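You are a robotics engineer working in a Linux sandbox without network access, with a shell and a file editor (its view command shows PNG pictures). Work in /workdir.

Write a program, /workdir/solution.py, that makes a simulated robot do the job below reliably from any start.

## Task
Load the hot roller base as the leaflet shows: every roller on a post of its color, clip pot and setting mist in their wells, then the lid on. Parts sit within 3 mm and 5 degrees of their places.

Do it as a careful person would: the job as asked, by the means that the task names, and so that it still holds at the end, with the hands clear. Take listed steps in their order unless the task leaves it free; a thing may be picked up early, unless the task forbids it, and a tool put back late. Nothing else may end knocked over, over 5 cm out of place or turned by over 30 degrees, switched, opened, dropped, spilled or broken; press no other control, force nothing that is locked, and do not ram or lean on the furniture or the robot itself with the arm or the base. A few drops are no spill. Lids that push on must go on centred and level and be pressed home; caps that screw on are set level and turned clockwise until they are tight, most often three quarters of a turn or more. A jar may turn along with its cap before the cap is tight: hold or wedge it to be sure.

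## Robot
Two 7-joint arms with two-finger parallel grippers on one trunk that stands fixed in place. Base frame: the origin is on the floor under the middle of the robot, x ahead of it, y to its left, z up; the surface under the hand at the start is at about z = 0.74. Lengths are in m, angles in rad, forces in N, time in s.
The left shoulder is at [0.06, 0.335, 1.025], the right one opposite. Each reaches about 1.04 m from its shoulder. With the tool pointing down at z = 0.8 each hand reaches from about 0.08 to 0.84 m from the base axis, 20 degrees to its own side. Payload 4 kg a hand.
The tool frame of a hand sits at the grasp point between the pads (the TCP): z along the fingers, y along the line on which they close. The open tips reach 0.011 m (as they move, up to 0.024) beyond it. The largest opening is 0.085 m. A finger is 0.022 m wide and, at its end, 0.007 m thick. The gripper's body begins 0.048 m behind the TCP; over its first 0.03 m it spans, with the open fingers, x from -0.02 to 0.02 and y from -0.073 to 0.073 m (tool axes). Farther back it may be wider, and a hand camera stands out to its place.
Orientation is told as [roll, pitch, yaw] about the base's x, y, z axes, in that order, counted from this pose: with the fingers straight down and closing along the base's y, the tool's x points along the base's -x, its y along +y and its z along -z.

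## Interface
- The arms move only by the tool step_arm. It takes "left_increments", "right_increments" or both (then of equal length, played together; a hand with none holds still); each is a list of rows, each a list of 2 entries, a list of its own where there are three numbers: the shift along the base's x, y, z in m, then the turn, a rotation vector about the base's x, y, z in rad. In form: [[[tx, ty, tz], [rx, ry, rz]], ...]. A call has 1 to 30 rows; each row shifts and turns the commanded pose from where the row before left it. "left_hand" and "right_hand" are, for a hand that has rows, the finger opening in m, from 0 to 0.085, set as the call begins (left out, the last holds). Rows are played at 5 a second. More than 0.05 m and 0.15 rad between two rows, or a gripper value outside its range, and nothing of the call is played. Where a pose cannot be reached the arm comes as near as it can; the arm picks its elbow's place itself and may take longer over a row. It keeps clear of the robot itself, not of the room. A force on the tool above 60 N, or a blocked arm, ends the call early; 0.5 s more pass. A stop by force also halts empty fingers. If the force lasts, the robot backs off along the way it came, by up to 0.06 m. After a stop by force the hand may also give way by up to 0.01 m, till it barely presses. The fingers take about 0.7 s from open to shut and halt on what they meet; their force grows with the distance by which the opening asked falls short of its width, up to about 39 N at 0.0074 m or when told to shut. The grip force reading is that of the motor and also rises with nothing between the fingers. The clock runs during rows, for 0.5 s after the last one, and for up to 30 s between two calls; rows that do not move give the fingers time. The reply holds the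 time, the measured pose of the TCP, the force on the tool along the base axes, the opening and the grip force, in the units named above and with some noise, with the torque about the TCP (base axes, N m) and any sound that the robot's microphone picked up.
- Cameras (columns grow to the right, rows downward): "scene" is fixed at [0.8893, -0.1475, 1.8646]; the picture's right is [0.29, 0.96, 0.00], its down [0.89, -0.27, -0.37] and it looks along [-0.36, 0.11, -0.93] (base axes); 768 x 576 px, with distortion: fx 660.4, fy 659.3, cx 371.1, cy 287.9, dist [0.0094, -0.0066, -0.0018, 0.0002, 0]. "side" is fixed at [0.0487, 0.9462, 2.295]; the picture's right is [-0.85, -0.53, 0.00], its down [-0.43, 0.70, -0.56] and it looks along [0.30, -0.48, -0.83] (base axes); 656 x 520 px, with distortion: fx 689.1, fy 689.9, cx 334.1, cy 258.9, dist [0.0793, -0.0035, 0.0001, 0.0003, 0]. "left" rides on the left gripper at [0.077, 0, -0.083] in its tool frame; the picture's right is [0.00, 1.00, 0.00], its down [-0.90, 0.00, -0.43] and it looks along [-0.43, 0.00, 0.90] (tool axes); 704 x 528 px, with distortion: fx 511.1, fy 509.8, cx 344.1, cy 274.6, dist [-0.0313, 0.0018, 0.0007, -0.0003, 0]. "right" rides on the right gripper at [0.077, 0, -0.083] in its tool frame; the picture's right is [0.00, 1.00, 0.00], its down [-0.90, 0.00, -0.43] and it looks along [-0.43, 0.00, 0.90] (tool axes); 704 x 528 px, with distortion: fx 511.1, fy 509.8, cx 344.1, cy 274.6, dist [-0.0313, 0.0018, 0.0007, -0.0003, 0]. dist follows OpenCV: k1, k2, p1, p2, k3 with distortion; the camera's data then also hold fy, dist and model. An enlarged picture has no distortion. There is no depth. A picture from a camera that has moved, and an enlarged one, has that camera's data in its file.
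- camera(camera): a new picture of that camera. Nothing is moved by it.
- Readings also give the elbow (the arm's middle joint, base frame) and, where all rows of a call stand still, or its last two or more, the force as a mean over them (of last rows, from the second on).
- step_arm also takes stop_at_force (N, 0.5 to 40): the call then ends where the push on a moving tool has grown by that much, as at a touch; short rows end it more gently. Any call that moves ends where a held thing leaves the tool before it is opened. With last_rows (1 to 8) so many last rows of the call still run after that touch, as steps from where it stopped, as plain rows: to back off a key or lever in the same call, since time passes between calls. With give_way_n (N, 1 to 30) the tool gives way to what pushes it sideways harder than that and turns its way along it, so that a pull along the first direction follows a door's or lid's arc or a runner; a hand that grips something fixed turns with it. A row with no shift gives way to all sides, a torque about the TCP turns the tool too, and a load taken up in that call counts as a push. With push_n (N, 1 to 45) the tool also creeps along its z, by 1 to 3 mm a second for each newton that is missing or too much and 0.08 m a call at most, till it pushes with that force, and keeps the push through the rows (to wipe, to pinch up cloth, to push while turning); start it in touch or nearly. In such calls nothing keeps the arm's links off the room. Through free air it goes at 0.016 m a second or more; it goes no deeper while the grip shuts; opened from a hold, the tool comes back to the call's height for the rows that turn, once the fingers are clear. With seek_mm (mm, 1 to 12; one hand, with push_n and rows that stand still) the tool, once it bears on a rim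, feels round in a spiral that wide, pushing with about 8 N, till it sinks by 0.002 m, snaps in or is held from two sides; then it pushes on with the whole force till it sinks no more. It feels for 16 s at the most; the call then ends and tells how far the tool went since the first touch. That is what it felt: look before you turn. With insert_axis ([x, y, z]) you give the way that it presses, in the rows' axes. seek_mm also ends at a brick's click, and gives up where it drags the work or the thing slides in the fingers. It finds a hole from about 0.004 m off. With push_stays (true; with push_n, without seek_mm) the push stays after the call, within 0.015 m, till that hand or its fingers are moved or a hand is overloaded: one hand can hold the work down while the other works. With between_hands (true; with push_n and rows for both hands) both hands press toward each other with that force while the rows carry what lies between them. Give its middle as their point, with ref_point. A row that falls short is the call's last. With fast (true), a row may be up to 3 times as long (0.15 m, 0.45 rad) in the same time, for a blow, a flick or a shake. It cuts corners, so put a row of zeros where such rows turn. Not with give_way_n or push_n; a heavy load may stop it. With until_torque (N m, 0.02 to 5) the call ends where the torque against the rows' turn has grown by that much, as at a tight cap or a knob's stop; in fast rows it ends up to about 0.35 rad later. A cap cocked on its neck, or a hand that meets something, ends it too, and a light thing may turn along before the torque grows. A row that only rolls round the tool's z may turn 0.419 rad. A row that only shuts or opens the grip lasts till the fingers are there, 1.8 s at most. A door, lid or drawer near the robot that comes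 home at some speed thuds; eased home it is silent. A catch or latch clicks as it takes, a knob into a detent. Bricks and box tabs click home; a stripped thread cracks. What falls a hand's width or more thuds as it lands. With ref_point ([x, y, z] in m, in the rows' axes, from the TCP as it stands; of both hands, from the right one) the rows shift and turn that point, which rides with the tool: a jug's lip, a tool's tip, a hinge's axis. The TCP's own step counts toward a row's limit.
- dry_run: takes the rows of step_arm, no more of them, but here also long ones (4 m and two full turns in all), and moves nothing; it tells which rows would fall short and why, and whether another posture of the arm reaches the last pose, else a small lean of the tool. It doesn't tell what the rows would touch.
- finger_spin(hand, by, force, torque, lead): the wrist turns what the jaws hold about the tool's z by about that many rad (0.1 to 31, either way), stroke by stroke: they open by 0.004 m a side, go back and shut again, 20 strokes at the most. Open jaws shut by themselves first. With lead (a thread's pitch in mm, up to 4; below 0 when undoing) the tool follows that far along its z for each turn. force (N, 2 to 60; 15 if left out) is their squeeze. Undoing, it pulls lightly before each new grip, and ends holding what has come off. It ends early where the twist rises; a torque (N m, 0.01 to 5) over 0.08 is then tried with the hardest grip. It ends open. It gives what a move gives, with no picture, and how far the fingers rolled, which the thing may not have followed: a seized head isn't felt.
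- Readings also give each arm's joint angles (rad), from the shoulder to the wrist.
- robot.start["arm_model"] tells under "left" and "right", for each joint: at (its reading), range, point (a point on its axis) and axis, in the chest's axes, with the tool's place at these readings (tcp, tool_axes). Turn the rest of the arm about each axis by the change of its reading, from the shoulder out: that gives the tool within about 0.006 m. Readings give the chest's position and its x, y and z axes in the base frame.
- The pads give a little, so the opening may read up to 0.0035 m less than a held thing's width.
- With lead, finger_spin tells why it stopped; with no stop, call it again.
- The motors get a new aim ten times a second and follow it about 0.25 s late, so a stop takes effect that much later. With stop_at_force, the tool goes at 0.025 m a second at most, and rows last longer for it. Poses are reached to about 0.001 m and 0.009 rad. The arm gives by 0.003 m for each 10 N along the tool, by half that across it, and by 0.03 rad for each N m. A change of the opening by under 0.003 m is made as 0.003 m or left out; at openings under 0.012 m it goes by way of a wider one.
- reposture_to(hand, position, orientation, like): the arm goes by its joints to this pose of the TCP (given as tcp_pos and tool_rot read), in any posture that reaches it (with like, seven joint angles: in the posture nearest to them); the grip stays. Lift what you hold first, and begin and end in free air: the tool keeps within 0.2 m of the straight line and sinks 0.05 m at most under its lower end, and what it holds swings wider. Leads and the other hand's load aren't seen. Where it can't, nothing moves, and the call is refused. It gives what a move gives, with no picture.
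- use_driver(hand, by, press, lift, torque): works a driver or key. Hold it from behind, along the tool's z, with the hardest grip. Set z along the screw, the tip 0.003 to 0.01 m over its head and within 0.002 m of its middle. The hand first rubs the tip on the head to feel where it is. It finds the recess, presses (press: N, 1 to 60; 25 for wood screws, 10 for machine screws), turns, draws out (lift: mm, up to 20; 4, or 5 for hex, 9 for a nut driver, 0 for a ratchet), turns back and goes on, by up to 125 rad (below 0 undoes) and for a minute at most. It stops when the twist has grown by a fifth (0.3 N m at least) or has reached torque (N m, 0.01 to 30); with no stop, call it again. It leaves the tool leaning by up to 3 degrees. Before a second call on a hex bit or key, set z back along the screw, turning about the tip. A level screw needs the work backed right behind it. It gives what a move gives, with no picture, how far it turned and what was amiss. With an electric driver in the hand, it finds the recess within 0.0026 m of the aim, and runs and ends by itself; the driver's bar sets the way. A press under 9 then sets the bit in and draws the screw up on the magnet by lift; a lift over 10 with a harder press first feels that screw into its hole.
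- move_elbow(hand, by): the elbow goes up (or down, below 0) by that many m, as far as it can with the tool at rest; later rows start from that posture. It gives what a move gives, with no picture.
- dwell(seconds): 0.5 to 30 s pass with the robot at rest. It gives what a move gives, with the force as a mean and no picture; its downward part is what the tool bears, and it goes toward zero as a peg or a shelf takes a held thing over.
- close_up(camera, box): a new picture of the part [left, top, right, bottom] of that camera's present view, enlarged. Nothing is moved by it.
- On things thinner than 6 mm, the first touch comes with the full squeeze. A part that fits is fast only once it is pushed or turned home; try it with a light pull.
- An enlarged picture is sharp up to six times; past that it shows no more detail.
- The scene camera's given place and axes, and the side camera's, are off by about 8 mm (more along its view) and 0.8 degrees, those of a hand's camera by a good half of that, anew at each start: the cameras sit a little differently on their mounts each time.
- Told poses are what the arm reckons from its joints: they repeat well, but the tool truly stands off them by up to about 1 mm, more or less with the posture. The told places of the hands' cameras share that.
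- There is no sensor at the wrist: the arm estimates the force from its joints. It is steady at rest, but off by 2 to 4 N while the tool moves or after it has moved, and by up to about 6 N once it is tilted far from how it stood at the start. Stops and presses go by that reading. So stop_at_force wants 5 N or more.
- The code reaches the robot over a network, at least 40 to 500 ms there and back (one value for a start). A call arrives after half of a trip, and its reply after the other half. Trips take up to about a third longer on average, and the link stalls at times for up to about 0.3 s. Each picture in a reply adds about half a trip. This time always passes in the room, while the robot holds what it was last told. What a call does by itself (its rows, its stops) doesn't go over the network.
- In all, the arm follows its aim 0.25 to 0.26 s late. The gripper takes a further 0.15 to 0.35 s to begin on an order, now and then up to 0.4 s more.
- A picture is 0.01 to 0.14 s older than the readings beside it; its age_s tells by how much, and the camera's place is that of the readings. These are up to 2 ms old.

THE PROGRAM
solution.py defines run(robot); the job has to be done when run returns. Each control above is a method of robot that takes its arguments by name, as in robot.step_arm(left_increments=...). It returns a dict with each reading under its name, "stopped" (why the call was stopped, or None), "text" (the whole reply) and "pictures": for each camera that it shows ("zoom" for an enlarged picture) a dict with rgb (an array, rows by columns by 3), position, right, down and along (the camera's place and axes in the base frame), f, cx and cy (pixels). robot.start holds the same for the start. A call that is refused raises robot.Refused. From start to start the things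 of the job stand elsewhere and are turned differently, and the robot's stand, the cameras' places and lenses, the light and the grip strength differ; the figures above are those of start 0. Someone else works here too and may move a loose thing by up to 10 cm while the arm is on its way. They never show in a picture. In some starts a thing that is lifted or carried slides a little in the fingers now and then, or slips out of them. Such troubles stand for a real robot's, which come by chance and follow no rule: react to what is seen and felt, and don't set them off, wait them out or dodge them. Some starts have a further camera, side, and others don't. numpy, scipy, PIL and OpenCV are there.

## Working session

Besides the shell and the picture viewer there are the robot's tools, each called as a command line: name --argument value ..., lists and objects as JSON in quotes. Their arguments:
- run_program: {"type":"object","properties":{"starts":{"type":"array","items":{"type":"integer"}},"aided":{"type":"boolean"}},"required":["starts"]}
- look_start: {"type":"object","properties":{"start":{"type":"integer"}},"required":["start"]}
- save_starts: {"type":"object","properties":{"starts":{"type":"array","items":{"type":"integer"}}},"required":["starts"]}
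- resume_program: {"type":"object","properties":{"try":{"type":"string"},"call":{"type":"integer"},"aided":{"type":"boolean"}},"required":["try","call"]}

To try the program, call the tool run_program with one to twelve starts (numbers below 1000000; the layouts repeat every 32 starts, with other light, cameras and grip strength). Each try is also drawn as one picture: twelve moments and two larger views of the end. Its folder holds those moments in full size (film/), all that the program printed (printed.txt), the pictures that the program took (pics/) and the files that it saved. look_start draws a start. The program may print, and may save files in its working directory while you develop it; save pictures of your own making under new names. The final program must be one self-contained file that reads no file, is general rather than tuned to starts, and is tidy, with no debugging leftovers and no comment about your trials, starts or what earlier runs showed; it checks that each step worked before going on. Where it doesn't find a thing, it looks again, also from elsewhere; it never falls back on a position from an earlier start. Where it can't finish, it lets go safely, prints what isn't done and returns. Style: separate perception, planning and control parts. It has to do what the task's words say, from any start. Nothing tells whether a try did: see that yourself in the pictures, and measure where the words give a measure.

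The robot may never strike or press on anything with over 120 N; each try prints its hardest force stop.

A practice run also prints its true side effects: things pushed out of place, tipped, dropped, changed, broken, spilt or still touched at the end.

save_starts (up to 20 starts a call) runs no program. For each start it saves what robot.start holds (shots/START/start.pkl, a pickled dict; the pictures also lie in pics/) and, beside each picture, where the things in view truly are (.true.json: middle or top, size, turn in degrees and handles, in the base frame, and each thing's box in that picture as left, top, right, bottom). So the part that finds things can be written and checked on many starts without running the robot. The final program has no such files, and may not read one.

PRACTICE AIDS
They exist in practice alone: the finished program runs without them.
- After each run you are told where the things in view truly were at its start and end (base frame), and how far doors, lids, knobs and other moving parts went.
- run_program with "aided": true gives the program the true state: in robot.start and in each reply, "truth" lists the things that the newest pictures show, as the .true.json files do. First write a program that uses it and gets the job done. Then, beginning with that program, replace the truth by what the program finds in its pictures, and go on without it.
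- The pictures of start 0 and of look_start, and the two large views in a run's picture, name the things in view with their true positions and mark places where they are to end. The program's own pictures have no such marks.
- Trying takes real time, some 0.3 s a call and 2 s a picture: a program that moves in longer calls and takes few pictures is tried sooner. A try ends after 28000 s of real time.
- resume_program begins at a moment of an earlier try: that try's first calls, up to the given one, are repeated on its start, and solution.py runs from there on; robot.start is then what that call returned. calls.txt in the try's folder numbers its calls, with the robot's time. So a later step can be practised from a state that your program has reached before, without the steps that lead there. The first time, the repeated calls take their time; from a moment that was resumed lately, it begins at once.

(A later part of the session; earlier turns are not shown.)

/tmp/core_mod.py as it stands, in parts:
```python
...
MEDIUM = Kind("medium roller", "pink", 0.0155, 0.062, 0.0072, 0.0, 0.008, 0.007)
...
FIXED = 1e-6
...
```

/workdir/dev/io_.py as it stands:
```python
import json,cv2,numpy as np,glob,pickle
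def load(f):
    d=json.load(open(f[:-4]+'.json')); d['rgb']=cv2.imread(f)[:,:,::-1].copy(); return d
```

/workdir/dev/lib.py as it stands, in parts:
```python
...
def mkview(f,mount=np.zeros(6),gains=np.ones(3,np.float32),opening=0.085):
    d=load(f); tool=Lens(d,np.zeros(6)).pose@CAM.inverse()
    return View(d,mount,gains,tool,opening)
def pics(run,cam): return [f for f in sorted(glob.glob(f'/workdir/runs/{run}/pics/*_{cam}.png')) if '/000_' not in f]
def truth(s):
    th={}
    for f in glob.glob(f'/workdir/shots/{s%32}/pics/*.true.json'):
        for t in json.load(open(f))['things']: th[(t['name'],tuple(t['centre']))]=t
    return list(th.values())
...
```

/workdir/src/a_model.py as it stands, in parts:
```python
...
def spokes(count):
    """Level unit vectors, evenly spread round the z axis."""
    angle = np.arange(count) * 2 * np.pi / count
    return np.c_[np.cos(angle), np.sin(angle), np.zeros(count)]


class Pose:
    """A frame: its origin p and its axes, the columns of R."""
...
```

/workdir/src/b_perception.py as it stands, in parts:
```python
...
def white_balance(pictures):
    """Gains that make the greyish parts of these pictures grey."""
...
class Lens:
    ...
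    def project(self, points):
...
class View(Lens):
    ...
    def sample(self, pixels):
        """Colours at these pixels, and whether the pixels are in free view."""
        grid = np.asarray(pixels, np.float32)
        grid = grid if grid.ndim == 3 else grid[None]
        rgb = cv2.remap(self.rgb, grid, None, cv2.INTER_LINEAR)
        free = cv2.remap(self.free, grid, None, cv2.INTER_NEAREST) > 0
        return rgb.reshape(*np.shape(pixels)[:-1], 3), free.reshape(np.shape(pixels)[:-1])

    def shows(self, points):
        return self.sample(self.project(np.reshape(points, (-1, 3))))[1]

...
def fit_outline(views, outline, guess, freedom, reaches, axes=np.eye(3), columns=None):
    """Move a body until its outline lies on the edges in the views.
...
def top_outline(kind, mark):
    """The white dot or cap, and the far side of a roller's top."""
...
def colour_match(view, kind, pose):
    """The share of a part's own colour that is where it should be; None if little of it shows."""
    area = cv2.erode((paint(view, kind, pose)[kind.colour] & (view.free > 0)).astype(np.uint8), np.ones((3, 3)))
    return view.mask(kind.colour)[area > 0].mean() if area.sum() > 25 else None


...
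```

```bash
cd /workdir; cat src/b_perception.py
```

```text
# ======================================================================================
# Perception
# ======================================================================================

# colour: (middle hue, half width in degrees, least and most saturation)
HUES = {"purple": (275, 27, 0.22, 1.0), "pink": (342, 24, 0.05, 0.70), "teal": (177, 27, 0.22, 1.0),
        "blue": (224, 20, 0.38, 1.0), "yellow": (47, 12, 0.62, 1.0), "red": (4, 10, 0.70, 1.0)}
# colour: weights of red, green and blue in a measure that falls at the colour's edge
CONTRASTS = {"purple": (0, -1, 1), "pink": (0.5, -1, 0.5), "teal": (-1, 1, 0), "blue": (-1, 0, 1),
             "yellow": (0, 1, -1), "dark": (-0.6, -0.4, 0), "tint": (-1.4, -1, 0)}


def has_colour(rgb, colour):
    """Which of these colour values count as the named colour."""
    if colour == "tint":
        return np.ones(rgb.shape[:-1], bool)
    hsv = cv2.cvtColor(np.ascontiguousarray(rgb, np.float32).reshape(-1, 1, 3), cv2.COLOR_RGB2HSV)
    hue, saturation, value = np.moveaxis(hsv.reshape(rgb.shape), -1, 0)
    if colour == "white":
        return (saturation < 0.2) & (value > 55)
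    if colour == "dark":
        return (saturation * value < 26) & (value < 190)
    middle, spread, least, most = HUES[colour]
    return ((np.abs(wrap(hue - middle, 0, 360)) < spread) & (saturation >= least)
            & (saturation <= most) & (saturation * value > 9))


def contrast(rgb, colour):
    return rgb.min(-1) if colour == "white" else rgb @ np.float32(CONTRASTS[colour])


def white_balance(pictures):
    """Gains that make the greyish parts of these pictures grey."""
    pixels = np.concatenate([cv2.blur(picture["rgb"], (5, 5))[::4, ::4].reshape(-1, 3) for picture in pictures])
    pixels = pixels[(pixels.max(1) < 248) & (pixels.max(1) > 45)].astype(np.float32)
    gains = np.ones(3, np.float32)
    for limit in (0.22, 0.14, 0.10):
        balanced = pixels * gains
        grey = pixels[np.ptp(balanced, axis=1) < limit * balanced.max(1)]
        if len(grey) > 200:
            gains = (grey.mean() / grey.mean(0)).astype(np.float32)
    return gains


class Lens:
    """Where a picture was taken from, corrected by the camera's mount, and how it projects."""

    def __init__(self, picture, mount):
        told = Rotation.from_matrix(np.array([picture[name] for name in ("right", "down", "along")]).T)
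        self.pose = Pose(picture["position"], told.as_matrix()) @ Pose(mount[:3], turn(mount[3:]))
        self.focal = np.array([picture["f"], picture.get("fy", picture["f"])])
        self.centre = np.array([picture["cx"], picture["cy"]])
        self.distortion = np.array(picture.get("dist", np.zeros(5)), float)

    def project(self, points):
        local = self.pose.local(points)
        flat = np.clip(local[..., :2] / np.maximum(local[..., 2:], 0.004), -2.5, 2.5)
        x, y = flat[..., 0], flat[..., 1]
        k1, k2, p1, p2, k3 = self.distortion
        r2 = np.minimum(x * x + y * y, 1.2)
        gain = 1 + r2 * (k1 + r2 * (k2 + r2 * k3))
        bent = np.stack([x * gain + 2 * p1 * x * y + p2 * (r2 + 2 * x * x),
                         y * gain + 2 * p2 * x * y + p1 * (r2 + 2 * y * y)], -1)
        return bent * self.focal + self.centre

    def rays(self, pixels):
        flat = (np.asarray(pixels, float).reshape(-1, 1, 2) - self.centre) / self.focal
        flat = cv2.undistortPoints(flat, np.eye(3), self.distortion).reshape(-1, 2)
        return unit(np.c_[flat, np.ones(len(flat))] @ self.pose.R.T)

    def slide_to(self, points, z):
        """The points at height z that lie on the same lines of sight."""
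        way = np.asarray(points) - self.pose.p
        return self.pose.p + way * (z - self.pose.p[2]) / np.minimum(way[..., 2:], -1e-3)

    def scale(self, points):
        """Pixels to the metre at these points."""
        return self.focal[0] / np.maximum(self.pose.local(points)[..., 2], 0.02)


class View(Lens):
    """A picture of a hand camera, with the part of it that the hand does not hide."""

    def __init__(self, picture, mount, gains, tool, opening):
        super().__init__(picture, mount)
        self.picture, self.tool = picture, tool
        raw = cv2.GaussianBlur(picture["rgb"].astype(np.float32), (0, 0), 0.8)
        clipped = np.clip((raw.min(-1, keepdims=True) - 215) / 35, 0, 1)
        self.rgb = raw * (gains + (1 - gains) * clipped)
        self.free = np.zeros(raw.shape[:2], np.uint8)
        self.free[2:-2, 2:-2] = 1
        slabs = finger_slabs(opening)
        for side in (1, -1):
            for pair in zip(slabs, slabs[1:]):
                self.fill(self.free, tool.apply([[sign * x, side * y, z] for x, inner, outer, z in pair
                                                 for sign in (1, -1) for y in (inner, outer)]), 0)
        self._masks = {}

    def fill(self, image, points, value):
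        """Paint the outline of a convex body."""
        hull = cv2.convexHull(self.project(points).astype(np.float32))
        cv2.fillConvexPoly(image, np.round(hull * 8).astype(np.int32), value, shift=3)

    def hide(self, points):
        """Leave a convex body, such as a held part, out of what is looked at."""
        self.fill(self.free, points, 0)

    def mask(self, colour):
        if colour not in self._masks:
            self._masks[colour] = has_colour(self.rgb, colour)
        return self._masks[colour]

    def sample(self, pixels):
        """Colours at these pixels, and whether the pixels are in free view."""
        grid = np.asarray(pixels, np.float32)
        grid = grid if grid.ndim == 3 else grid[None]
        rgb = cv2.remap(self.rgb, grid, None, cv2.INTER_LINEAR)
        free = cv2.remap(self.free, grid, None, cv2.INTER_NEAREST) > 0
        return rgb.reshape(*np.shape(pixels)[:-1], 3), free.reshape(np.shape(pixels)[:-1])

    def shows(self, points):
        return self.sample(self.project(np.reshape(points, (-1, 3))))[1]

    def from_above(self, z, step):
        """The picture laid onto a level plane: points, their colours, and which are in view."""
        rows, columns = self.free.shape
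        corners = self.rays([[0, 0], [columns, 0], [0, rows], [columns, rows]])
        reach = np.clip(self.slide_to(self.pose.p + corners, z) - self.pose.p, -0.45, 0.45) + self.pose.p
        x, y = np.meshgrid(*(np.arange(reach[:, i].min(), reach[:, i].max() + 8 * step, step) for i in (0, 1)))
        points = np.stack([x, y, np.full_like(x, z)], -1)
        return (points, *self.sample(self.project(points)))


# ---- fitting outlines to edges --------------------------------------------------------

@dataclass
class Edge:
    """Points on a body's outline, in its frame, with the colour that lies inside."""
    points: np.ndarray
    outward: np.ndarray
    colour: str
    along: np.ndarray = None

    def __post_init__(self):
        if self.along is None:
            self.along = np.cross(UP, self.outward)

    def only(self, keep):
        return Edge(self.points[keep], self.outward[keep], self.colour, self.along[keep])

    def faces(self, eye):
        return np.sum((eye - self.points) * self.outward, 1) > 0

    def wall(self, eye, height):
        """The outline of a wall that reaches down from here: its foot where it faces the eye."""
        return Edge(self.points - np.outer(self.faces(eye), UP * height), self.outward, self.colour)


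def circle(centre, radius, colour, count=48):
    return Edge(centre + radius * spokes(count), spokes(count), colour)


def rectangle(half, z, colour, corner, spacing):
    points, outward = [], []
    for across, along in ((0, 1), (1, 0)):
        length = half[along] - corner
        for side in (1, -1):
            for offset in np.linspace(-length, length, max(4, int(2 * length / spacing))):
                points.append(np.eye(3)[across] * side * half[across] + np.eye(3)[along] * offset + UP * z)
                outward.append(np.eye(3)[across] * side)
    return Edge(np.array(points), np.array(outward), colour)


def behind_columns(eye, points, columns):
    """Which points are hidden from the eye by upright columns (x, y, top, radius)."""
    if columns is None or len(columns) == 0:
        return np.zeros(len(points), bool)
    way = (eye - points)[:, None, :]
    to_column = columns[None, :, :2] - points[:, None, :2]
    rise = (columns[None, :, 2] - points[:, None, 2]) / np.maximum(way[..., 2], 1e-3)
    nearest = np.sum(to_column * way[..., :2], -1) / np.maximum(np.sum(way[..., :2] ** 2, -1), 1e-9)
    share = np.clip(nearest, 0, np.maximum(rise, 0))
    distance = np.linalg.norm(to_column - share[..., None] * way[..., :2], axis=-1)
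    return np.any((distance < columns[:, 3] + 0.0005) & (rise > 0.004), 1)


def find_edge(view, pose, edge, reach):
    """Look across an outline for its edge.

    Returns, for the points in free view: the points, the outline's normals in the picture,
    the pixels of the edge, and whether an edge was found there.
    """
    world = pose.apply(edge.points)
    pixels = view.project(world)
    along = unit(view.project(world + 1e-4 * edge.along @ pose.R.T) - pixels)
    normals = np.c_[along[:, 1], -along[:, 0]]
    outward = view.project(world + 1e-4 * edge.outward @ pose.R.T) - pixels
    normals *= np.where(np.sum(normals * outward, 1) < 0, -1, 1)[:, None]
    margin = 3
    span = max(2, int(np.ceil(reach * np.median(view.scale(world))))) + margin
    offsets = np.arange(-span, span + 1)
    rgb, free = view.sample(pixels[:, None] + offsets[:, None] * normals[:, None])
    level = contrast(rgb, edge.colour)
    fall = -cv2.sepFilter2D(level, -1, np.float32([-1, -2, 0, 2, 1]) / 8, np.float32([1]))
    inner = np.arange(margin, len(offsets) - margin)
    valid = (has_colour(rgb[:, inner - margin], edge.colour) & free[:, inner - margin] & free[:, inner + margin]
             & (level[:, inner - margin] - level[:, inner + margin] > 7)
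             & (fall[:, inner] >= fall[:, inner - 1]) & (fall[:, inner] > fall[:, inner + 1]))
    merit = np.where(valid, fall[:, inner] / (1 + 0.5 * (offsets[inner] / span) ** 2), 0)
    best, row = inner[merit.argmax(1)], np.arange(len(world))
    before, peak, after = (fall[row, best + i] for i in (-1, 0, 1))
    shift = offsets[best] + np.clip(0.5 * (before - after) / np.minimum(before - 2 * peak + after, -1e-6), -1, 1)
    seen = free[:, span - margin] & free[:, span + margin]
    return edge.points[seen], normals[seen], (pixels + shift[:, None] * normals)[seen], (merit.max(1) > 0)[seen]


@dataclass
class Fit:
    pose: Pose
    hits: np.ndarray    # for each part of the outline, the points that lie on an edge
    seen: np.ndarray    # and the points that are in view
    spread: np.ndarray  # how uncertain the three shifts and three turns are

    def support(self, parts=slice(None)):
        return np.sum(self.hits[parts]) / max(np.sum(self.seen[parts]), 12)


def fit_outline(views, outline, guess, freedom, reaches, axes=np.eye(3), columns=None):
    """Move a body until its outline lies on the edges in the views.

    outline(eye) lists its edges as seen from a point in its frame. freedom tells how far it
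    may be from the guess: three shifts along the given axes and three turns about them.
    """
    freedom = np.asarray(freedom, float)
    state, information = np.zeros(6), np.eye(6)

    def pose_at(x):
        step = x * freedom
        return Pose(guess.p + axes @ step[:3], turn(axes @ step[3:]) @ guess.R)

    def errors(x):
        pose = pose_at(x)
        return np.concatenate([np.zeros(0)] + [np.sum((view.project(pose.apply(points)) - pixels) * normals, 1)
                                               for view, _, points, normals, pixels in found])

    for reach in reaches:
        pose, found, seen = pose_at(state), [], 0
        for view in views:
            edges = outline(pose.local(view.pose.p))
            counts = np.zeros(len(edges))
            for index, edge in enumerate(edges):
                edge = edge.only(~behind_columns(view.pose.p, pose.apply(edge.points), columns))
                if len(edge.points):
                    points, normals, pixels, good = find_edge(view, pose, edge, reach)
                    counts[index] = len(good)
                    found.append((view, index, points[good], normals[good], pixels[good]))
            seen = seen + counts
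        coarse = max(0.8, 0.5 * reach * views[0].scale(pose.p))
        for tolerance in np.geomspace(coarse, max(0.6, coarse / 4), 4):
            error = errors(state)
            slopes = np.array([errors(state + 1e-3 * axis) - error for axis in np.eye(6)]).T * 1e3
            weight = 1 / (1 + (error / tolerance) ** 2) / tolerance ** 2
            information = slopes.T @ (slopes * weight[:, None]) + np.eye(6)
            state = state - np.linalg.solve(information, slopes.T @ (weight * error) + state)
    parts = np.concatenate([np.zeros(0, int)] + [np.full(len(item[2]), item[1]) for item in found])
    hits = np.bincount(parts[np.abs(errors(state)) < 1.3], minlength=len(seen))
    return Fit(pose_at(state), hits, seen, np.sqrt(np.diag(np.linalg.inv(information))) * freedom)


FIXED = 1e-6


# ---- the base -------------------------------------------------------------------------

def base_outline(filled):
    deck = rectangle(DECK_HALF, 0.0, "dark", 0.012, 0.004)

    def outline(eye):
        edges = [deck.wall(eye, DECK_STEP)]
        for slot in SLOTS:
            if slot in filled:
                continue
            if slot.kind.post:
                edges.append(circle(slot.mouth, slot.kind.radius + RING_MARGIN, slot.kind.colour, 32))
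            else:
                rim = circle(slot.mouth, slot.kind.radius + WELL_MARGIN, "white")
                edges.append(rim.only(rim.faces(eye)))
        return edges
    return outline


def track_base(view, scene, guess, shift, free_tilt=False):
    """Fit the base near a guess that may be off by about shift."""
    tilt = 0.02 if free_tilt else FIXED
    freedom = [shift, shift, shift if free_tilt else 0.0005, tilt, tilt, shift / 0.15]
    reaches = [r for r in (0.012, 0.007, 0.004) if r < 2.1 * shift] + [0.0025, 0.0012]
    columns = np.vstack([Scene(guess, filled=scene.filled).base_columns(), scene.loose_columns()])
    return fit_outline([view], base_outline(scene.filled), guess, freedom, reaches, columns=columns)


def find_base(view, scene, free_tilt=False):
    """Search a whole view for the pattern of coloured rings on the dark deck."""
    step = 0.004
    points, rgb, free = view.from_above(scene.table + DECK_HEIGHT, step / 2)
    points = points[::2, ::2]

    def share(colour, size):
        blurred = cv2.blur((has_colour(rgb, colour) & free).astype(np.float32), (size, size))
        return np.ascontiguousarray(blurred[::2, ::2])

    shares = {kind.colour: share(kind.colour, 15) for kind in (LARGE, MEDIUM, SMALL)}
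    shares["dark"] = 0.3 * share("dark", 5)
    probes = [(slot.mouth, slot.kind.colour) for slot in SLOTS if slot.kind.post]
    probes += [(np.array([x, y, 0]), "dark") for x in (-0.14, 0.085, 0.14) for y in (-0.072, 0.0, 0.072)]
    padded = {colour: np.pad(image, 45) for colour, image in shares.items()}
    rows, columns = points.shape[:2]
    guesses = []
    for yaw in np.arange(0, 2 * np.pi, deg(3)):
        score, rotation = 0, turn(UP * yaw)
        for place, colour in probes:
            dx, dy = np.round((rotation @ place)[:2] / step).astype(int) + 45
            score = score + padded[colour][dy:dy + rows, dx:dx + columns]
        best = np.unravel_index(score.argmax(), score.shape)
        guesses.append((score[best], Pose.level(points[best], yaw)))
    score, guess = max(guesses, key=lambda item: item[0])
    if score < 2.5:
        return None
    fits = [track_base(view, scene, guess @ Pose([x, 0, 0]), 0.006, free_tilt) for x in (0, -0.056, 0.056)]
    best = max(fits, key=lambda fit: fit.hits.sum() * fit.support())
    best = track_base(view, scene, best.pose, 0.003, free_tilt)
    return best if best.support() > 0.55 and best.support(0) > 0.35 and best.hits.sum() > 60 else None


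def solve_mount(views, bases):
    """The camera's true mount and the base's pose, from the base as each view shows it.

    Returns the mount as a shift and a turn in the camera's axes, the base, and the worst
    view's remaining error in pixels.
    """
    marks = np.array([slot.mouth for slot in SLOTS])
    sightings = []
    for view, base in zip(views, bases):
        points = base.apply(marks)
        shown = view.shows(points)
        sightings.append((view.picture, marks[shown], view.project(points[shown])))

    def errors(x):
        base = Pose.level(x[6:9], x[9])
        return [(Lens(picture, x[:6]).project(base.apply(points)) - pixels).ravel()
                for picture, points, pixels in sightings]

    def residuals(x):
        return np.concatenate([0.5 * error for error in errors(x)] + [x[:3] / 0.006, x[3:6] / 0.01])

    x = least_squares(residuals, np.r_[np.zeros(6), bases[0].p, bases[0].yaw], x_scale=1e-3).x
    return x[:6], Pose.level(x[6:9], x[9]), max(np.sqrt(np.mean(error ** 2)) for error in errors(x))


# ---- rollers, pot and mist ------------------------------------------------------------

def part_hull(kind, pose, margin=0.0):
    return pose.apply(np.vstack([(kind.radius + margin) * spokes(16) + UP * z
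                                 for z in (margin, -kind.height - margin)]))


def top_outline(kind, mark):
    """The white dot or cap, and the far side of a roller's top."""
    def outline(eye):
        if kind.cap:
            return [circle(-UP * 0.0005, mark, "white", 64).wall(eye, kind.cap - 0.0005)]
        edges = [circle(np.zeros(3), mark, "white")]
        if mark < kind.radius:
            rim = circle(np.zeros(3), kind.radius, kind.colour)
            edges.append(rim.only(~rim.faces(eye)))
        return edges
    return outline


def whole_outline(kind):
    """The top, the sides and the foot of a part that is seen from above its top."""
    def outline(eye):
        start, end, radius, colour = kind.sections[-1]
        foot = circle(-UP * end, radius, colour, 96)
        edges = top_outline(kind, kind.mark)(eye) + [foot.only(foot.faces(eye))]
        for start, end, radius, colour in kind.bands[1:-1]:
            band = circle(-UP * end, radius, colour, 96)
            edges.append(band.only(band.faces(eye)))
        return edges
    return outline


def paint(view, kind, pose):
    """Where each colour of a part would be in the picture."""
    image = np.zeros(view.free.shape, np.uint8)
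    eye = pose.local(view.pose.p)
    colours = ["white", kind.colour]
    for start, end, radius, colour in sorted(kind.sections, key=lambda s: -abs(eye[2] + (s[0] + s[1]) / 2)):
        ring = radius * spokes(24)
        view.fill(image, pose.apply(np.vstack([ring - UP * start, ring - UP * end])), 1 + colours.index(colour))
    if eye[2] > 0 and not kind.cap:
        view.fill(image, pose.apply(kind.mark * spokes(24)), 1)
    return {colour: image == 1 + index for index, colour in enumerate(colours)}


def colour_match(view, kind, pose):
    """The share of a part's own colour that is where it should be; None if little of it shows."""
    area = cv2.erode((paint(view, kind, pose)[kind.colour] & (view.free > 0)).astype(np.uint8), np.ones((3, 3)))
    return view.mask(kind.colour)[area > 0].mean() if area.sum() > 25 else None


def track_top(view, kind, top, shift):
    """Fit the top of an upright part near a guess, at the guess's height; None if it isn't there."""
    freedom = [shift, shift, FIXED, FIXED, FIXED, FIXED]
    reaches = [min(2 * shift, 0.8 * kind.mark), 0.002, 0.001]
    # Glare can bleach a pink top until it is white from rim to rim.
    for mark in (kind.mark, kind.radius) if kind is MEDIUM else (kind.mark,):
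        fit = fit_outline([view], top_outline(kind, mark), Pose(top), freedom, reaches)
        if fit.support(0) > 0.6 and fit.hits[0] > 24:
            match = colour_match(view, kind, fit.pose)
            if (kind is POT) if match is None else match > (0.3 if mark > kind.mark else 0.5):
                return fit.pose.p
    return None


def find_standing(view, level):
    """All upright parts in a view that stand at about this level, as (kind, top)."""
    step, plane = 0.001, level + LARGE.height
    points, rgb, free = view.from_above(plane, step)
    whiteness = rgb.min(-1)
    found = []
    for kind, mark in [(kind, kind.mark) for kind in KINDS] + [(MEDIUM, MEDIUM.radius)]:
        radius = mark / step * (view.pose.p[2] - plane) / max(view.pose.p[2] - level - kind.height, 0.02)
        half = int(radius + 7)
        distance = np.hypot(*np.mgrid[-half:half + 1, -half:half + 1])
        inside = (distance < radius - 1) & (distance > 0.5 * radius - 1)
        outside = (distance > radius + 1) & (distance < radius + 5)
        response = cv2.filter2D(whiteness, -1, np.float32(inside / inside.sum() - outside / outside.sum()))
        white = cv2.filter2D(np.float32(has_colour(rgb, "white") & free), -1, np.float32(inside / inside.sum()))
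        near = cv2.blur(np.float32(has_colour(rgb, kind.colour) & free), (4 * half, 4 * half))
        peaks = ((response == cv2.dilate(response, np.ones((half, half)))) & (white > 0.6)
                 & (response > (30 if mark > 0.009 else 6)) & ((near > 0.01) | (kind is POT)))
        for index in np.argsort(-response[peaks])[:14]:
            guess = view.slide_to(points[peaks][index], level + kind.height)
            if any(np.linalg.norm((guess - top)[:2]) < 0.015 for _, top in found):
                continue
            top = track_top(view, kind, guess, 0.003)
            if top is not None:
                found.append((kind, top))
    return found


def triangulate(sights, height, slack):
    """The point nearest to some lines of sight, at about this height."""
    matrix, vector = np.outer(UP, UP) / slack ** 2, UP * height / slack ** 2
    for eye, top in sights:
        way = unit(top - eye)
        across = (np.eye(3) - np.outer(way, way)) / (0.0002 + 0.001 * np.linalg.norm(top - eye)) ** 2
        matrix, vector = matrix + across, vector + across @ eye
    return np.linalg.solve(matrix, vector)


def track_held(view, kind, expected):
    """Fit a part between the fingers; it may have slid along the pads or swung between them."""
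    freedom = [0.004, 0.001, 0.004, deg(0.4), deg(5), FIXED]
    axes = view.tool.R
    outline = whole_outline(kind)

    def attempt(guess, reaches):
        return fit_outline([view], outline, guess, freedom, reaches, axes)

    best = attempt(expected, [0.002, 0.001, 0.0006])
    if best.support(0) < 0.8 or best.support() < 0.7:
        for slide in (0.0, 0.007, 0.014):
            for swing in deg([0, -8, 8, -18, 18]):
                rotation = turn(axes[:, 1] * swing)
                top = view.tool.p + rotation @ (expected.p - view.tool.p - expected.axis * slide)
                fit = attempt(Pose(top, rotation @ expected.R), [0.005, 0.003, 0.0015, 0.0006])
                best = max(best, fit, key=lambda item: item.hits.sum())
    return best


def find_clutter(view, level):
    """Bins and cloths near the work as rows of x, y, top, radius."""
    points, rgb, free = view.from_above(level + 0.045, 0.003)
    rows = []
    for colours, height in ((("blue",), 0.05), (("red", "yellow"), 0.09)):
        mask = np.any([has_colour(rgb, colour) for colour in colours], 0) & free
        _, labels, stats, _ = cv2.connectedComponentsWithStats(cv2.morphologyEx(
            mask.astype(np.uint8), cv2.MORPH_OPEN, np.ones((3, 3))))
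        wide = np.flatnonzero(stats[1:, 2:4].max(1) * 0.003 > 0.1) + 1
        for x, y, _ in points[::3, ::3][np.isin(labels, wide)[::3, ::3]]:
            rows.append([x, y, level + height, 0.006])
    return np.array(rows).reshape(-1, 4)


# ---- the lid --------------------------------------------------------------------------

def lid_hull(pose):
    return pose.apply([[x * LID_HALF[0], y * LID_HALF[1], z] for x in (1, -1) for y in (1, -1)
                       for z in (-HANDLE_HEIGHT, -LID_HEIGHT)])


def handle_hull(pose, margin=0.0):
    half = HANDLE_HALF + margin
    return pose.apply([[x * half[0], y * half[1], z] for x in (1, -1) for y in (1, -1)
                       for z in (margin, -HANDLE_HEIGHT)])


def lid_outline(eye):
    """The handle, the lid's outer outline, and the foot of the walls seen through its top."""
    handle = rectangle(HANDLE_HALF, -0.002, "purple", 0.003, 0.0012)
    top = rectangle(LID_HALF, -HANDLE_HEIGHT - 0.002, "tint", 0.02, 0.005)
    foot = rectangle(LID_HALF - LID_WALL, -LID_HEIGHT, "tint", 0.02, 0.005)
    foot = Edge(foot.points, -foot.outward, "tint")
    return [handle.wall(eye, HANDLE_HEIGHT - 0.002), top.wall(eye, LID_HEIGHT - HANDLE_HEIGHT - 0.002),
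            foot.only(np.sum((eye - foot.points) * foot.outward, 1) > 0.015)]
```

```bash
cd /workdir; cat dev/lib.py dev/t1.py dev/mini.py dev/tile.py; cat solution.py; nproc; free -g
```

```text
import sys,os,glob,json,pickle,time
sys.path.insert(0,'/workdir/dev')
src=''.join(open(f).read() for f in sorted(glob.glob('/workdir/src/[a-e]_*.py')))
open('/tmp/core_mod.py','w').write(src); sys.path.insert(0,'/tmp')
from core_mod import *
from io_ import load
CAM=Pose(CAMERA_IN_TOOL,np.array([[0,1,0],[-np.cos(CAMERA_LEAN),0,-np.sin(CAMERA_LEAN)],[-np.sin(CAMERA_LEAN),0,np.cos(CAMERA_LEAN)]]).T)
def mkview(f,mount=np.zeros(6),gains=np.ones(3,np.float32),opening=0.085):
    d=load(f); tool=Lens(d,np.zeros(6)).pose@CAM.inverse()
    return View(d,mount,gains,tool,opening)
def pics(run,cam): return [f for f in sorted(glob.glob(f'/workdir/runs/{run}/pics/*_{cam}.png')) if '/000_' not in f]
def truth(s):
    th={}
    for f in glob.glob(f'/workdir/shots/{s%32}/pics/*.true.json'):
        for t in json.load(open(f))['things']: th[(t['name'],tuple(t['centre']))]=t
    return list(th.values())
def draw(view,pose,outline,im=None,col=(0,255,0)):
    im=np.clip(view.rgb[:,:,::-1],0,255).astype(np.uint8).copy() if im is None else im
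    for e in outline(pose.local(view.pose.p)):
        for u,v in view.project(pose.apply(e.points)): cv2.circle(im,(int(round(u)),int(round(v))),1,col,-1)
    return im
def sheet(ims,cols,out='/workdir/dev/t.png',s=1.0):
    ims=[cv2.resize(i,None,fx=s,fy=s,interpolation=cv2.INTER_AREA) for i in ims]
    while len(ims)%cols: ims.append(ims[0]*0)
    cv2.imwrite(out,np.vstack([np.hstack(ims[i:i+cols]) for i in range(0,len(ims),cols)]))
from lib import *
np.set_printoptions(suppress=True,precision=2,linewidth=200)
for run,s in [('004_start0',0)]+[(f'006_start{s}',s) for s in (3,6,8,11,13,14)]:
    fs=pics(run,'left')[:16 if s==0 else 8]; g=white_balance([load(f) for f in fs[:3]])
    T=truth(s); b=[t for t in T if 'base' in t['name']][0]
    vs=[];bs=[];o=[]
    for f in fs:
        v=mkview(f,gains=g); t0=time.time(); fit=find_base(v,Scene(),True)
        o.append('-' if fit is None else f"{fit.support():.2f}/{fit.support(0):.2f}/{np.linalg.norm(fit.pose.p[:2]-b['centre'][:2])*1000:.0f}")
        if fit and fit.hits.sum()>150: vs.append(v);bs.append(fit.pose)
    m,base,err=solve_mount(vs,bs)
    print(s,'gains',g,*o,f'{time.time()-t0:.2f}s'); print('   mount',m*1000,'base err',(base.p-[*b['centre'][:2],0.786])*1000,round(np.degrees(base.yaw)-b['yaw'],2),round(err,2))
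    np.save(f'/tmp/m{s}.npy',m)
    for f in fs:
        v=mkview(f,m,g); t0=time.time(); F=find_standing(v,base.p[2]-DECK_HEIGHT+0.002); dt=time.time()-t0
        o=[];used=set()
        for k,top in F:
            if np.all(np.abs(base.local(top)[:2])<BASE_HALF): o.append('onbase:'+k.name[:3]); continue
            c=[(np.linalg.norm(v.slide_to(top,t['foot_top_z'][1]+base.p[2]-0.786)[:2]-t['centre'][:2]),i) for i,t in enumerate(T) if t['name'].split()[0]==k.name.split()[0]]
            e,i=min(c); used.add(i); o.append(f'{e*1000:.0f}' if e<0.006 else f'FALSE:{k.name}{top}')
        miss=[t['name'][:5] for i,t in enumerate(T) if i not in used and 'base' not in t['name'] and 'lid' not in t['name'] and v.shows(np.array([*t['centre'][:2],t['foot_top_z'][1]])+0.012*spokes(8)).all()]
        print('     ',f[-12:-9],*o,'MISS' if miss else '',*miss)
    print(f'{dt:.2f}s')
import numpy as np, cv2, json
from scipy.spatial.transform import Rotation as Rot
R0=np.diag([-1.,1.,-1.])
def frame(h,t):
    ch,sh,ct,st=np.cos(h),np.sin(h),np.cos(t),np.sin(t)
    return np.array([[ch*ct,sh*ct,st],[sh,-ch,0],[ch*st,sh*st,-ct]]).T
class Arm:
    def __init__(s,robot,side):
        s.robot=robot; s.side=side; s.take(robot.start)
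        ax=robot.start['arm_model'][side]['axis'][6][2] if 'arm_model' in robot.start else 0
        y=s.R[:,1]; h=np.arctan2(y[0],-y[1])
        if ax:
            h0=h-np.sign(ax)*s.q[6]
            h-=2*np.pi*np.round(h0/(2*np.pi))
        s.h=h
    def take(s,r):
        s.r=r
        s.p=np.array(r[s.side+'_tcp_pos']); s.R=Rot.from_euler('xyz',r[s.side+'_tool_rot']).as_matrix()@R0
        s.q=np.array(r[s.side+'_joint angles']); s.f=np.array(r[s.side+'_force']); s.gap=r[s.side+'_finger_gap']
        s.t=np.arctan2(s.R[2,0],-s.R[2,2])
    def go(s,p,h=None,t=None,hand=None,step=0.04,settle=1,**kw):
        p=np.array(p,float); h=s.h if h is None else h; t=s.t if t is None else t
        n=int(max(1,np.ceil(np.linalg.norm(p-s.p)/step),np.ceil(np.hypot(h-s.h,t-s.t)/0.135)))
        rows=[];Rp=s.R
        for i in range(1,n+1):
            R=frame(s.h+(h-s.h)*i/n,s.t+(t-s.t)*i/n)
            rows.append([list((p-s.p)/n),list(Rot.from_matrix(R@Rp.T).as_rotvec())]);Rp=R
        rows+=[[[0,0,0],[0,0,0]]]*settle
        for i in range(0,len(rows),30):
            k=dict(kw); k[s.side+'_increments']=rows[i:i+30]
            if hand is not None: k[s.side+'_hand']=hand
            r=s.robot.step_arm(**k); s.take(r)
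            if r['stopped']: break
        s.h=h
        extra=[l for l in r['text'].split('\n') if not l.startswith(('left_','right_','chest','time'))and 'allow a turn' not in l]
        print(f"{s.side} t={r['time_s']} goal",p.round(4),round(h,2),round(t,2),'err mm',((s.p-p)*1000).round(1),'rot',Rot.from_matrix(s.R@frame(h,t).T).as_rotvec().round(3),'F',s.f,'gap',s.gap,'gf',r[s.side+'_gripper_force'],'q',s.q.round(2),r['stopped'],extra)
        return r
    def cam_at(s,c,h,t):
        R=frame(h,t); return s.go(np.array(c)-R@np.array([0.077,0,-0.083]),h,t)
    def look(s,target,dist,h,t):
        R=frame(h,t); return s.cam_at(np.array(target)-dist*(R@np.array([-0.43,0,0.903])),h,t)
    def snap(s):
        return s.robot.camera(camera=s.side)
import sys,cv2,numpy as np
out=sys.argv[1]; cols=int(sys.argv[2]); fs=sys.argv[3:]
ims=[]
for f in fs:
    im=cv2.imread(f); 
    if im.shape[1]!=704 or im.shape[0]!=528:
        s=min(704/im.shape[1],528/im.shape[0]); im=cv2.resize(im,None,fx=s,fy=s,interpolation=cv2.INTER_AREA if s<1 else cv2.INTER_CUBIC)
        c=np.zeros((528,704,3),np.uint8); c[:im.shape[0],:im.shape[1]]=im[:528,:704]; im=c
    cv2.putText(im,'/'.join(f.split('/')[-3:]).replace('pics/',''),(5,18),0,0.55,(0,255,255),1); ims.append(im)
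while len(ims)%cols: ims.append(np.zeros_like(ims[0]))
cv2.imwrite(out,np.vstack([np.hstack(ims[i:i+cols]) for i in range(0,len(ims),cols)]))
import numpy as np, cv2, json
from scipy.spatial.transform import Rotation as Rot
R0=np.diag([-1.,1.,-1.])
def frame(h,t):
    ch,sh,ct,st=np.cos(h),np.sin(h),np.cos(t),np.sin(t)
    return np.array([[ch*ct,sh*ct,st],[sh,-ch,0],[ch*st,sh*st,-ct]]).T
class Arm:
    def __init__(s,robot,side):
        s.robot=robot; s.side=side; s.take(robot.start)
        ax=robot.start['arm_model'][side]['axis'][6][2] if 'arm_model' in robot.start else 0
        y=s.R[:,1]; h=np.arctan2(y[0],-y[1])
        if ax:
            h0=h-np.sign(ax)*s.q[6]
            h-=2*np.pi*np.round(h0/(2*np.pi))
        s.h=h
    def take(s,r):
        s.r=r
        s.p=np.array(r[s.side+'_tcp_pos']); s.R=Rot.from_euler('xyz',r[s.side+'_tool_rot']).as_matrix()@R0
        s.q=np.array(r[s.side+'_joint angles']); s.f=np.array(r[s.side+'_force']); s.gap=r[s.side+'_finger_gap']
        s.t=np.arctan2(s.R[2,0],-s.R[2,2])
    def go(s,p,h=None,t=None,hand=None,step=0.04,settle=1,**kw):
        p=np.array(p,float); h=s.h if h is None else h; t=s.t if t is None else t
        n=int(max(1,np.ceil(np.linalg.norm(p-s.p)/step),np.ceil(np.hypot(h-s.h,t-s.t)/0.135)))
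        rows=[];Rp=s.R
        for i in range(1,n+1):
            R=frame(s.h+(h-s.h)*i/n,s.t+(t-s.t)*i/n)
            rows.append([list((p-s.p)/n),list(Rot.from_matrix(R@Rp.T).as_rotvec())]);Rp=R
        rows+=[[[0,0,0],[0,0,0]]]*settle
        for i in range(0,len(rows),30):
            k=dict(kw); k[s.side+'_increments']=rows[i:i+30]
            if hand is not None: k[s.side+'_hand']=hand
            r=s.robot.step_arm(**k); s.take(r)
            if r['stopped']: break
        s.h=h
        extra=[l for l in r['text'].split('\n') if not l.startswith(('left_','right_','chest','time'))and 'allow a turn' not in l]
        print(f"{s.side} t={r['time_s']} goal",p.round(4),round(h,2),round(t,2),'err mm',((s.p-p)*1000).round(1),'rot',Rot.from_matrix(s.R@frame(h,t).T).as_rotvec().round(3),'F',s.f,'gap',s.gap,'gf',r[s.side+'_gripper_force'],'q',s.q.round(2),r['stopped'],extra)
        return r
    def cam_at(s,c,h,t):
        R=frame(h,t); return s.go(np.array(c)-R@np.array([0.077,0,-0.083]),h,t)
    def look(s,target,dist,h,t):
        R=frame(h,t); return s.cam_at(np.array(target)-dist*(R@np.array([-0.43,0,0.903])),h,t)
    def snap(s):
        return s.robot.camera(camera=s.side)
def run(robot):
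    L=Arm(robot,'left'); Rr=Arm(robot,'right'); d=np.radians
    T={t['name']:t for t in robot.start['truth']}
    def tr(r): print('   truth',[(t['name'][:9],t['centre'],t['yaw'],t['tilt']) for t in r['truth'] if 'lid' in t['name'] or 'base' in t['name']])
    Rr.go([0.35,-0.5,1.05],0,d(25))
    L.go([0.5,0.3,1.08],0,d(25))
    for y in (0.5,0.25,0.0):
        L.look([0.62,y,0.8],0.42,0,d(25)); L.snap()
    b=np.array(T['hot roller base']['centre']); by=d(T['hot roller base']['yaw'])
    for tgt,dist,h,t in ((b,0.3,-20,25),([0.6,0.36,0.8],0.3,-60,0),([0.6,0.36,0.8],0.3,60,40)):
        L.look(tgt,dist,d(h),d(t)); L.snap()
    for n in ('clip pot','setting mist'):
        L.go([*T[n]['centre'][:2],0.95],0,d(25)); L.go([*T[n]['centre'][:2],T[n]['foot_top_z'][1]+0.06],0,d(25)); L.snap(); L.go([*T[n]['centre'][:2],0.95],0,d(25))
    L.go([0.4,0.5,1.05],0,d(25))
    c=np.array(T['roller set lid']['centre']); ly=d(T['roller set lid']['yaw'])
    wrap=lambda a,m:(a-m+np.pi/2)%np.pi-np.pi/2+m
    Rr.look([0.62,-0.35,0.8],0.42,0,d(25)); Rr.snap()
    h=wrap(ly,0); t=d(20)
    Rr.go([*c[:2],0.93],h,t,hand=0.035); Rr.snap()
    Rr.go([*c[:2],0.853],h,t,step=0.015); Rr.go(Rr.p,hand=0.0,settle=5); tr(Rr.snap())
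    Rr.go([*c[:2],0.98],h,t,step=0.02); tr(Rr.snap())
    h2=wrap(by,np.arctan2(b[1]+0.335,b[0]-0.06))
    Rr.go([0.5,-0.2,0.98],h2,t); Rr.go([*b[:2],0.98],h2,t); tr(Rr.snap())
    Rr.go([*b[:2],0.91],h2,t,step=0.015); tr(Rr.snap())
    Rr.go([*b[:2],0.88],h2,t,step=0.01,stop_at_force=12,settle=0); tr(Rr.snap())
    Rr.go(Rr.p,hand=0.035,settle=5); Rr.go([*b[:2],0.98],h2,t); tr(Rr.snap())
    Rr.look(b,0.4,h2,d(25)); tr(Rr.snap())
2
               total        used        free      shared  buff/cache   available
Mem:               3           0           3           0           0           3
Swap:              0           0           0
```

```bash
cd /workdir; ls runs/006_start13/pics | head -50; python3 dev/tile.py dev/t.png 2 runs/006_start13/pics/006_left.png runs/006_start13/pics/008_left.png runs/006_start3/pics/006_left.png runs/006_start3/pics/022_left.png; cat dev/io_.py; cat runs/006_start13/calls.txt | head -20
```

```text
000_left.json
000_left.png
000_right.json
000_right.png
000_scene.json
000_scene.png
000_side.json
000_side.png
006_left.json
006_left.png
008_left.json
008_left.png
011_left.json
011_left.png
013_left.json
013_left.png
016_left.json
016_left.png
018_left.json
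018_left.png
022_left.json
022_left.png
027_left.json
027_left.png
032_right.json
032_right.png
034_right.json
034_right.png
038_right.json
038_right.png
040_right.json
040_right.png
044_right.json
044_right.png
046_right.json
046_right.png
048_right.json
048_right.png
052_right.json
052_right.png
054_right.json
054_right.png
import json,cv2,numpy as np,glob,pickle
def load(f):
    d=json.load(open(f[:-4]+'.json')); d['rgb']=cv2.imread(f)[:,:,::-1].copy(); return d
1 5.6 s step_arm
2 11.2 s step_arm
3 13.3 s step_arm
4 13.3 s camera
5 15.5 s step_arm
6 15.6 s camera
7 17.8 s step_arm
8 17.8 s camera
9 19.8 s step_arm
10 19.8 s camera
11 23.1 s step_arm
12 23.2 s camera
13 27.4 s step_arm
14 27.5 s camera
15 30.0 s step_arm
16 31.4 s step_arm
17 31.4 s camera
18 32.8 s step_arm
19 34.9 s step_arm
20 36.1 s step_arm
```

View /workdir/dev/t.png

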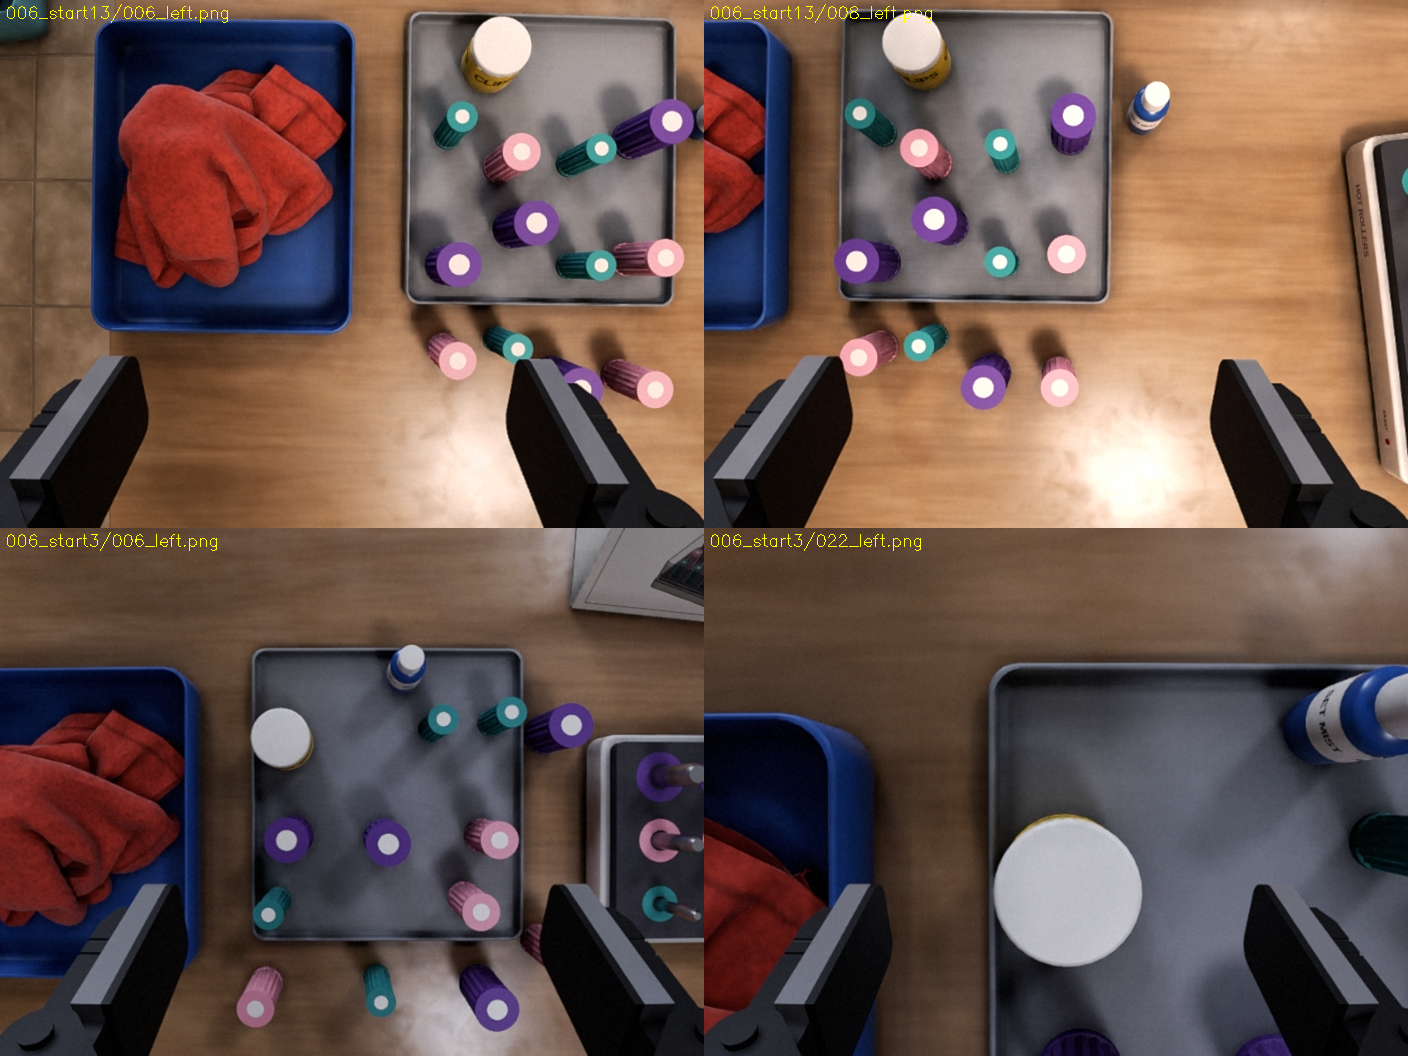

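```bash
cd /workdir/dev; cat > t2.py <<'EOF'
from lib import *
np.set_printoptions(suppress=True,precision=2,linewidth=200)
for run,s,ids in [('006_start13',13,['006','008']),('004_start0',0,['023']),('006_start6',6,['016','019']),('006_start8',8,['006']),('006_start11',11,['018']),('006_start14',14,['008'])]:
    fs=pics(run,'left'); g=white_balance([load(f) for f in fs[:3]]); m=np.load(f'/tmp/m{s}.npy'); T=truth(s)
    print(s,g)
    for i in ids:
        v=mkview(f'/workdir/runs/{run}/pics/{i}_left.png',m,g)
        for t in T:
            if t['name'].startswith('medium'):
                top=np.array([*t['centre'][:2],t['foot_top_z'][1]])
                if not v.shows(top+0.012*spokes(8)).all(): continue
                fit=fit_outline([v],top_outline(MEDIUM,MEDIUM.mark),Pose(top),[.003,.003,FIXED,FIXED,FIXED,FIXED],[0.005,0.002,0.001])
                c=v.sample(v.project(fit.pose.p[None]))[0][0]; r=v.sample(v.project(fit.pose.p+0.011*spokes(8)))[0].mean(0)
                print('  ',i,fit.hits,fit.seen,colour_match(v,MEDIUM,fit.pose),c,r,cv2.cvtColor(np.float32([[c,r]]),cv2.COLOR_RGB2HSV).ravel())
EOF
python3 t2.py
```

```text
13 [0.95 1.02 1.03]
   006 [48 26] [48. 26.] 0.996617050067659 [245.94 239.09 228.68] [236.5  182.79 189.81] [ 36.19   0.07 245.94 352.15   0.23 236.5 ]
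   006 [48 25] [48. 25.] 0.9328678839957035 [244.29 239.22 227.07] [237.47 188.03 192.62] [ 42.31   0.07 244.29 354.43   0.21 237.47]
   006 [48 26] [48. 26.] 0.9846547314578005 [240.45 233.96 223.38] [232.72 183.84 188.2 ] [ 37.2    0.07 240.45 354.64   0.21 232.72]
   006 [48 25] [48. 25.] 0.9373056994818653 [247.05 242.87 231.12] [239.1  186.63 192.7 ] [ 44.25   0.06 247.05 353.06   0.22 239.1 ]
   008 [48 25] [48. 25.] 0.9992509363295881 [245.57 240.26 229.07] [233.64 166.41 179.2 ] [ 40.69   0.07 245.57 348.59   0.29 233.64]
   008 [48 27] [48. 27.] 0.9728718428437793 [251.13 255.73 242.87] [242.33 204.19 208.55] [ 81.46   0.05 255.73 353.13   0.16 242.33]
   008 [48 19] [48. 19.] 0.9874037788663401 [246.8  241.66 230.41] [237.84 175.6  185.01] [ 41.18   0.07 246.8  350.93   0.26 237.84]
   008 [48 36] [48. 36.] 1.0 [252.65 255.18 245.57] [242.65 203.65 210.09] [ 75.81   0.04 255.18 350.09   0.16 242.65]
0 [1.02 1.03 0.95]
   023 [48 27] [48. 27.] 0.9764166393711103 [195.23 194.21 183.11] [187.13 127.91 137.69] [ 54.92   0.06 195.23 350.1    0.32 187.13]
   023 [48 25] [48. 25.] 0.9465170023109938 [212.72 212.57 199.91] [204.22 151.43 160.45] [ 59.34   0.06 212.72 349.75   0.26 204.22]
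   023 [48 25] [48. 25.] 0.9823008849557522 [208.16 207.6  196.03] [200.79 151.02 158.59] [ 57.23   0.06 208.16 350.88   0.25 200.79]
   023 [48 26] [48. 26.] 0.8595813204508856 [204.37 203.98 192.18] [196.94 141.31 151.  ] [ 58.08   0.06 204.37 349.55   0.28 196.94]
6 [0.97 1.02 1.02]
   016 [48 23] [48. 26.] 1.0 [254.61 254.53 254.94] [245.49 190.61 204.57] [250.86   0.   254.94 344.74   0.22 245.49]
   016 [48 20] [48. 22.] 1.0 [254.4  254.37 254.27] [246.3  221.03 231.69] [ 47.35   0.   254.4  334.68   0.1  246.3 ]
   016 [48 26] [48. 26.] 1.0 [254.75 254.35 254.9 ] [246.63 221.79 230.89] [283.61   0.   254.9  338.03   0.1  246.63]
   016 [48 22] [48. 25.] 1.0 [253.43 253.59 253.62] [245.93 208.35 220.62] [188.68   0.   253.62 340.4    0.15 245.93]
   019 [48 25] [48. 25.] 1.0 [230.85 233.18 226.99] [221.15 160.37 173.5 ] [ 82.56   0.03 233.18 347.03   0.27 221.15]
   019 [48 25] [48. 26.] 1.0 [254.46 254.07 252.66] [245.01 195.64 207.7 ] [ 46.94   0.01 254.46 345.35   0.2  245.01]
8 [0.97 1.   1.03]
   006 [48 26] [48. 26.] 1.0 [218.48 223.35 222.54] [211.86 168.12 180.69] [169.99   0.02 223.35 342.76   0.21 211.86]
   006 [48 14] [48. 14.] 0.9900426742532006 [216.76 222.11 221.21] [211.13 165.73 178.3 ] [169.98   0.02 222.11 343.39   0.22 211.13]
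   006 [48 28] [48. 28.] 1.0 [215.47 219.57 219.65] [209.11 164.14 176.98] [181.07   0.02 219.65 342.87   0.22 209.11]
11 [0.96 1.   1.04]
   018 [0 0] [48. 26.] 0.531752104055088 [254.69 254.55 254.59] [254.73 254.72 254.54] [339.57   0.   254.69  55.8    0.   254.73]
   018 [0 0] [48. 29.] 0.19324577861163228 [254.68 254.53 254.75] [254.59 254.61 254.5 ] [280.46   0.   254.75  70.28   0.   254.61]
   018 [12  2] [48. 25.] 0.5887121920798254 [254.14 254.35 254.54] [236.69 204.88 212.31] [209.41   0.   254.54 345.99   0.13 236.69]
   018 [0 0] [48. 27.] 0.28656579550664835 [254.37 254.53 254.5 ] [254.57 253.56 254.67] [168.51   0.   254.53 294.98   0.   254.67]
14 [0.98 1.03 0.99]
   008 [48 26] [48. 26.] 1.0 [254.14 253.96 251.53] [249.21 193.8  203.33] [ 55.82   0.01 254.14 349.69   0.22 249.21]
   008 [48 22] [48. 48.] 1.0 [252.85 252.81 252.8 ] [250.32 213.31 219.4 ] [  8.62   0.   252.85 350.13   0.15 250.32]
   008 [48 26] [48. 26.] 1.0 [254.46 254.48 250.68] [249.91 197.09 204.97] [ 60.27   0.01 254.48 351.05   0.21 249.91]
   008 [48 25] [48. 27.] 1.0 [253.86 254.45 253.88] [250.1  213.58 218.64] [121.84   0.   254.45 351.68   0.15 250.1 ]
```

```bash
cd /workdir; ls runs/006_start3/pics/*right.png | tr '\n' ' '; python3 dev/tile.py dev/t.png 3 $(ls runs/006_start3/pics/*_right.png | tail -9); python3 -c "
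import cv2; im=cv2.imread('/workdir/dev/t.png'); cv2.imwrite('/workdir/dev/t.png',cv2.resize(im,None,fx=0.85,fy=0.85,interpolation=cv2.INTER_AREA))"
```

```text
runs/006_start3/pics/000_right.png runs/006_start3/pics/032_right.png runs/006_start3/pics/034_right.png runs/006_start3/pics/038_right.png runs/006_start3/pics/040_right.png runs/006_start3/pics/044_right.png runs/006_start3/pics/046_right.png runs/006_start3/pics/049_right.png runs/006_start3/pics/052_right.png runs/006_start3/pics/055_right.png 
```

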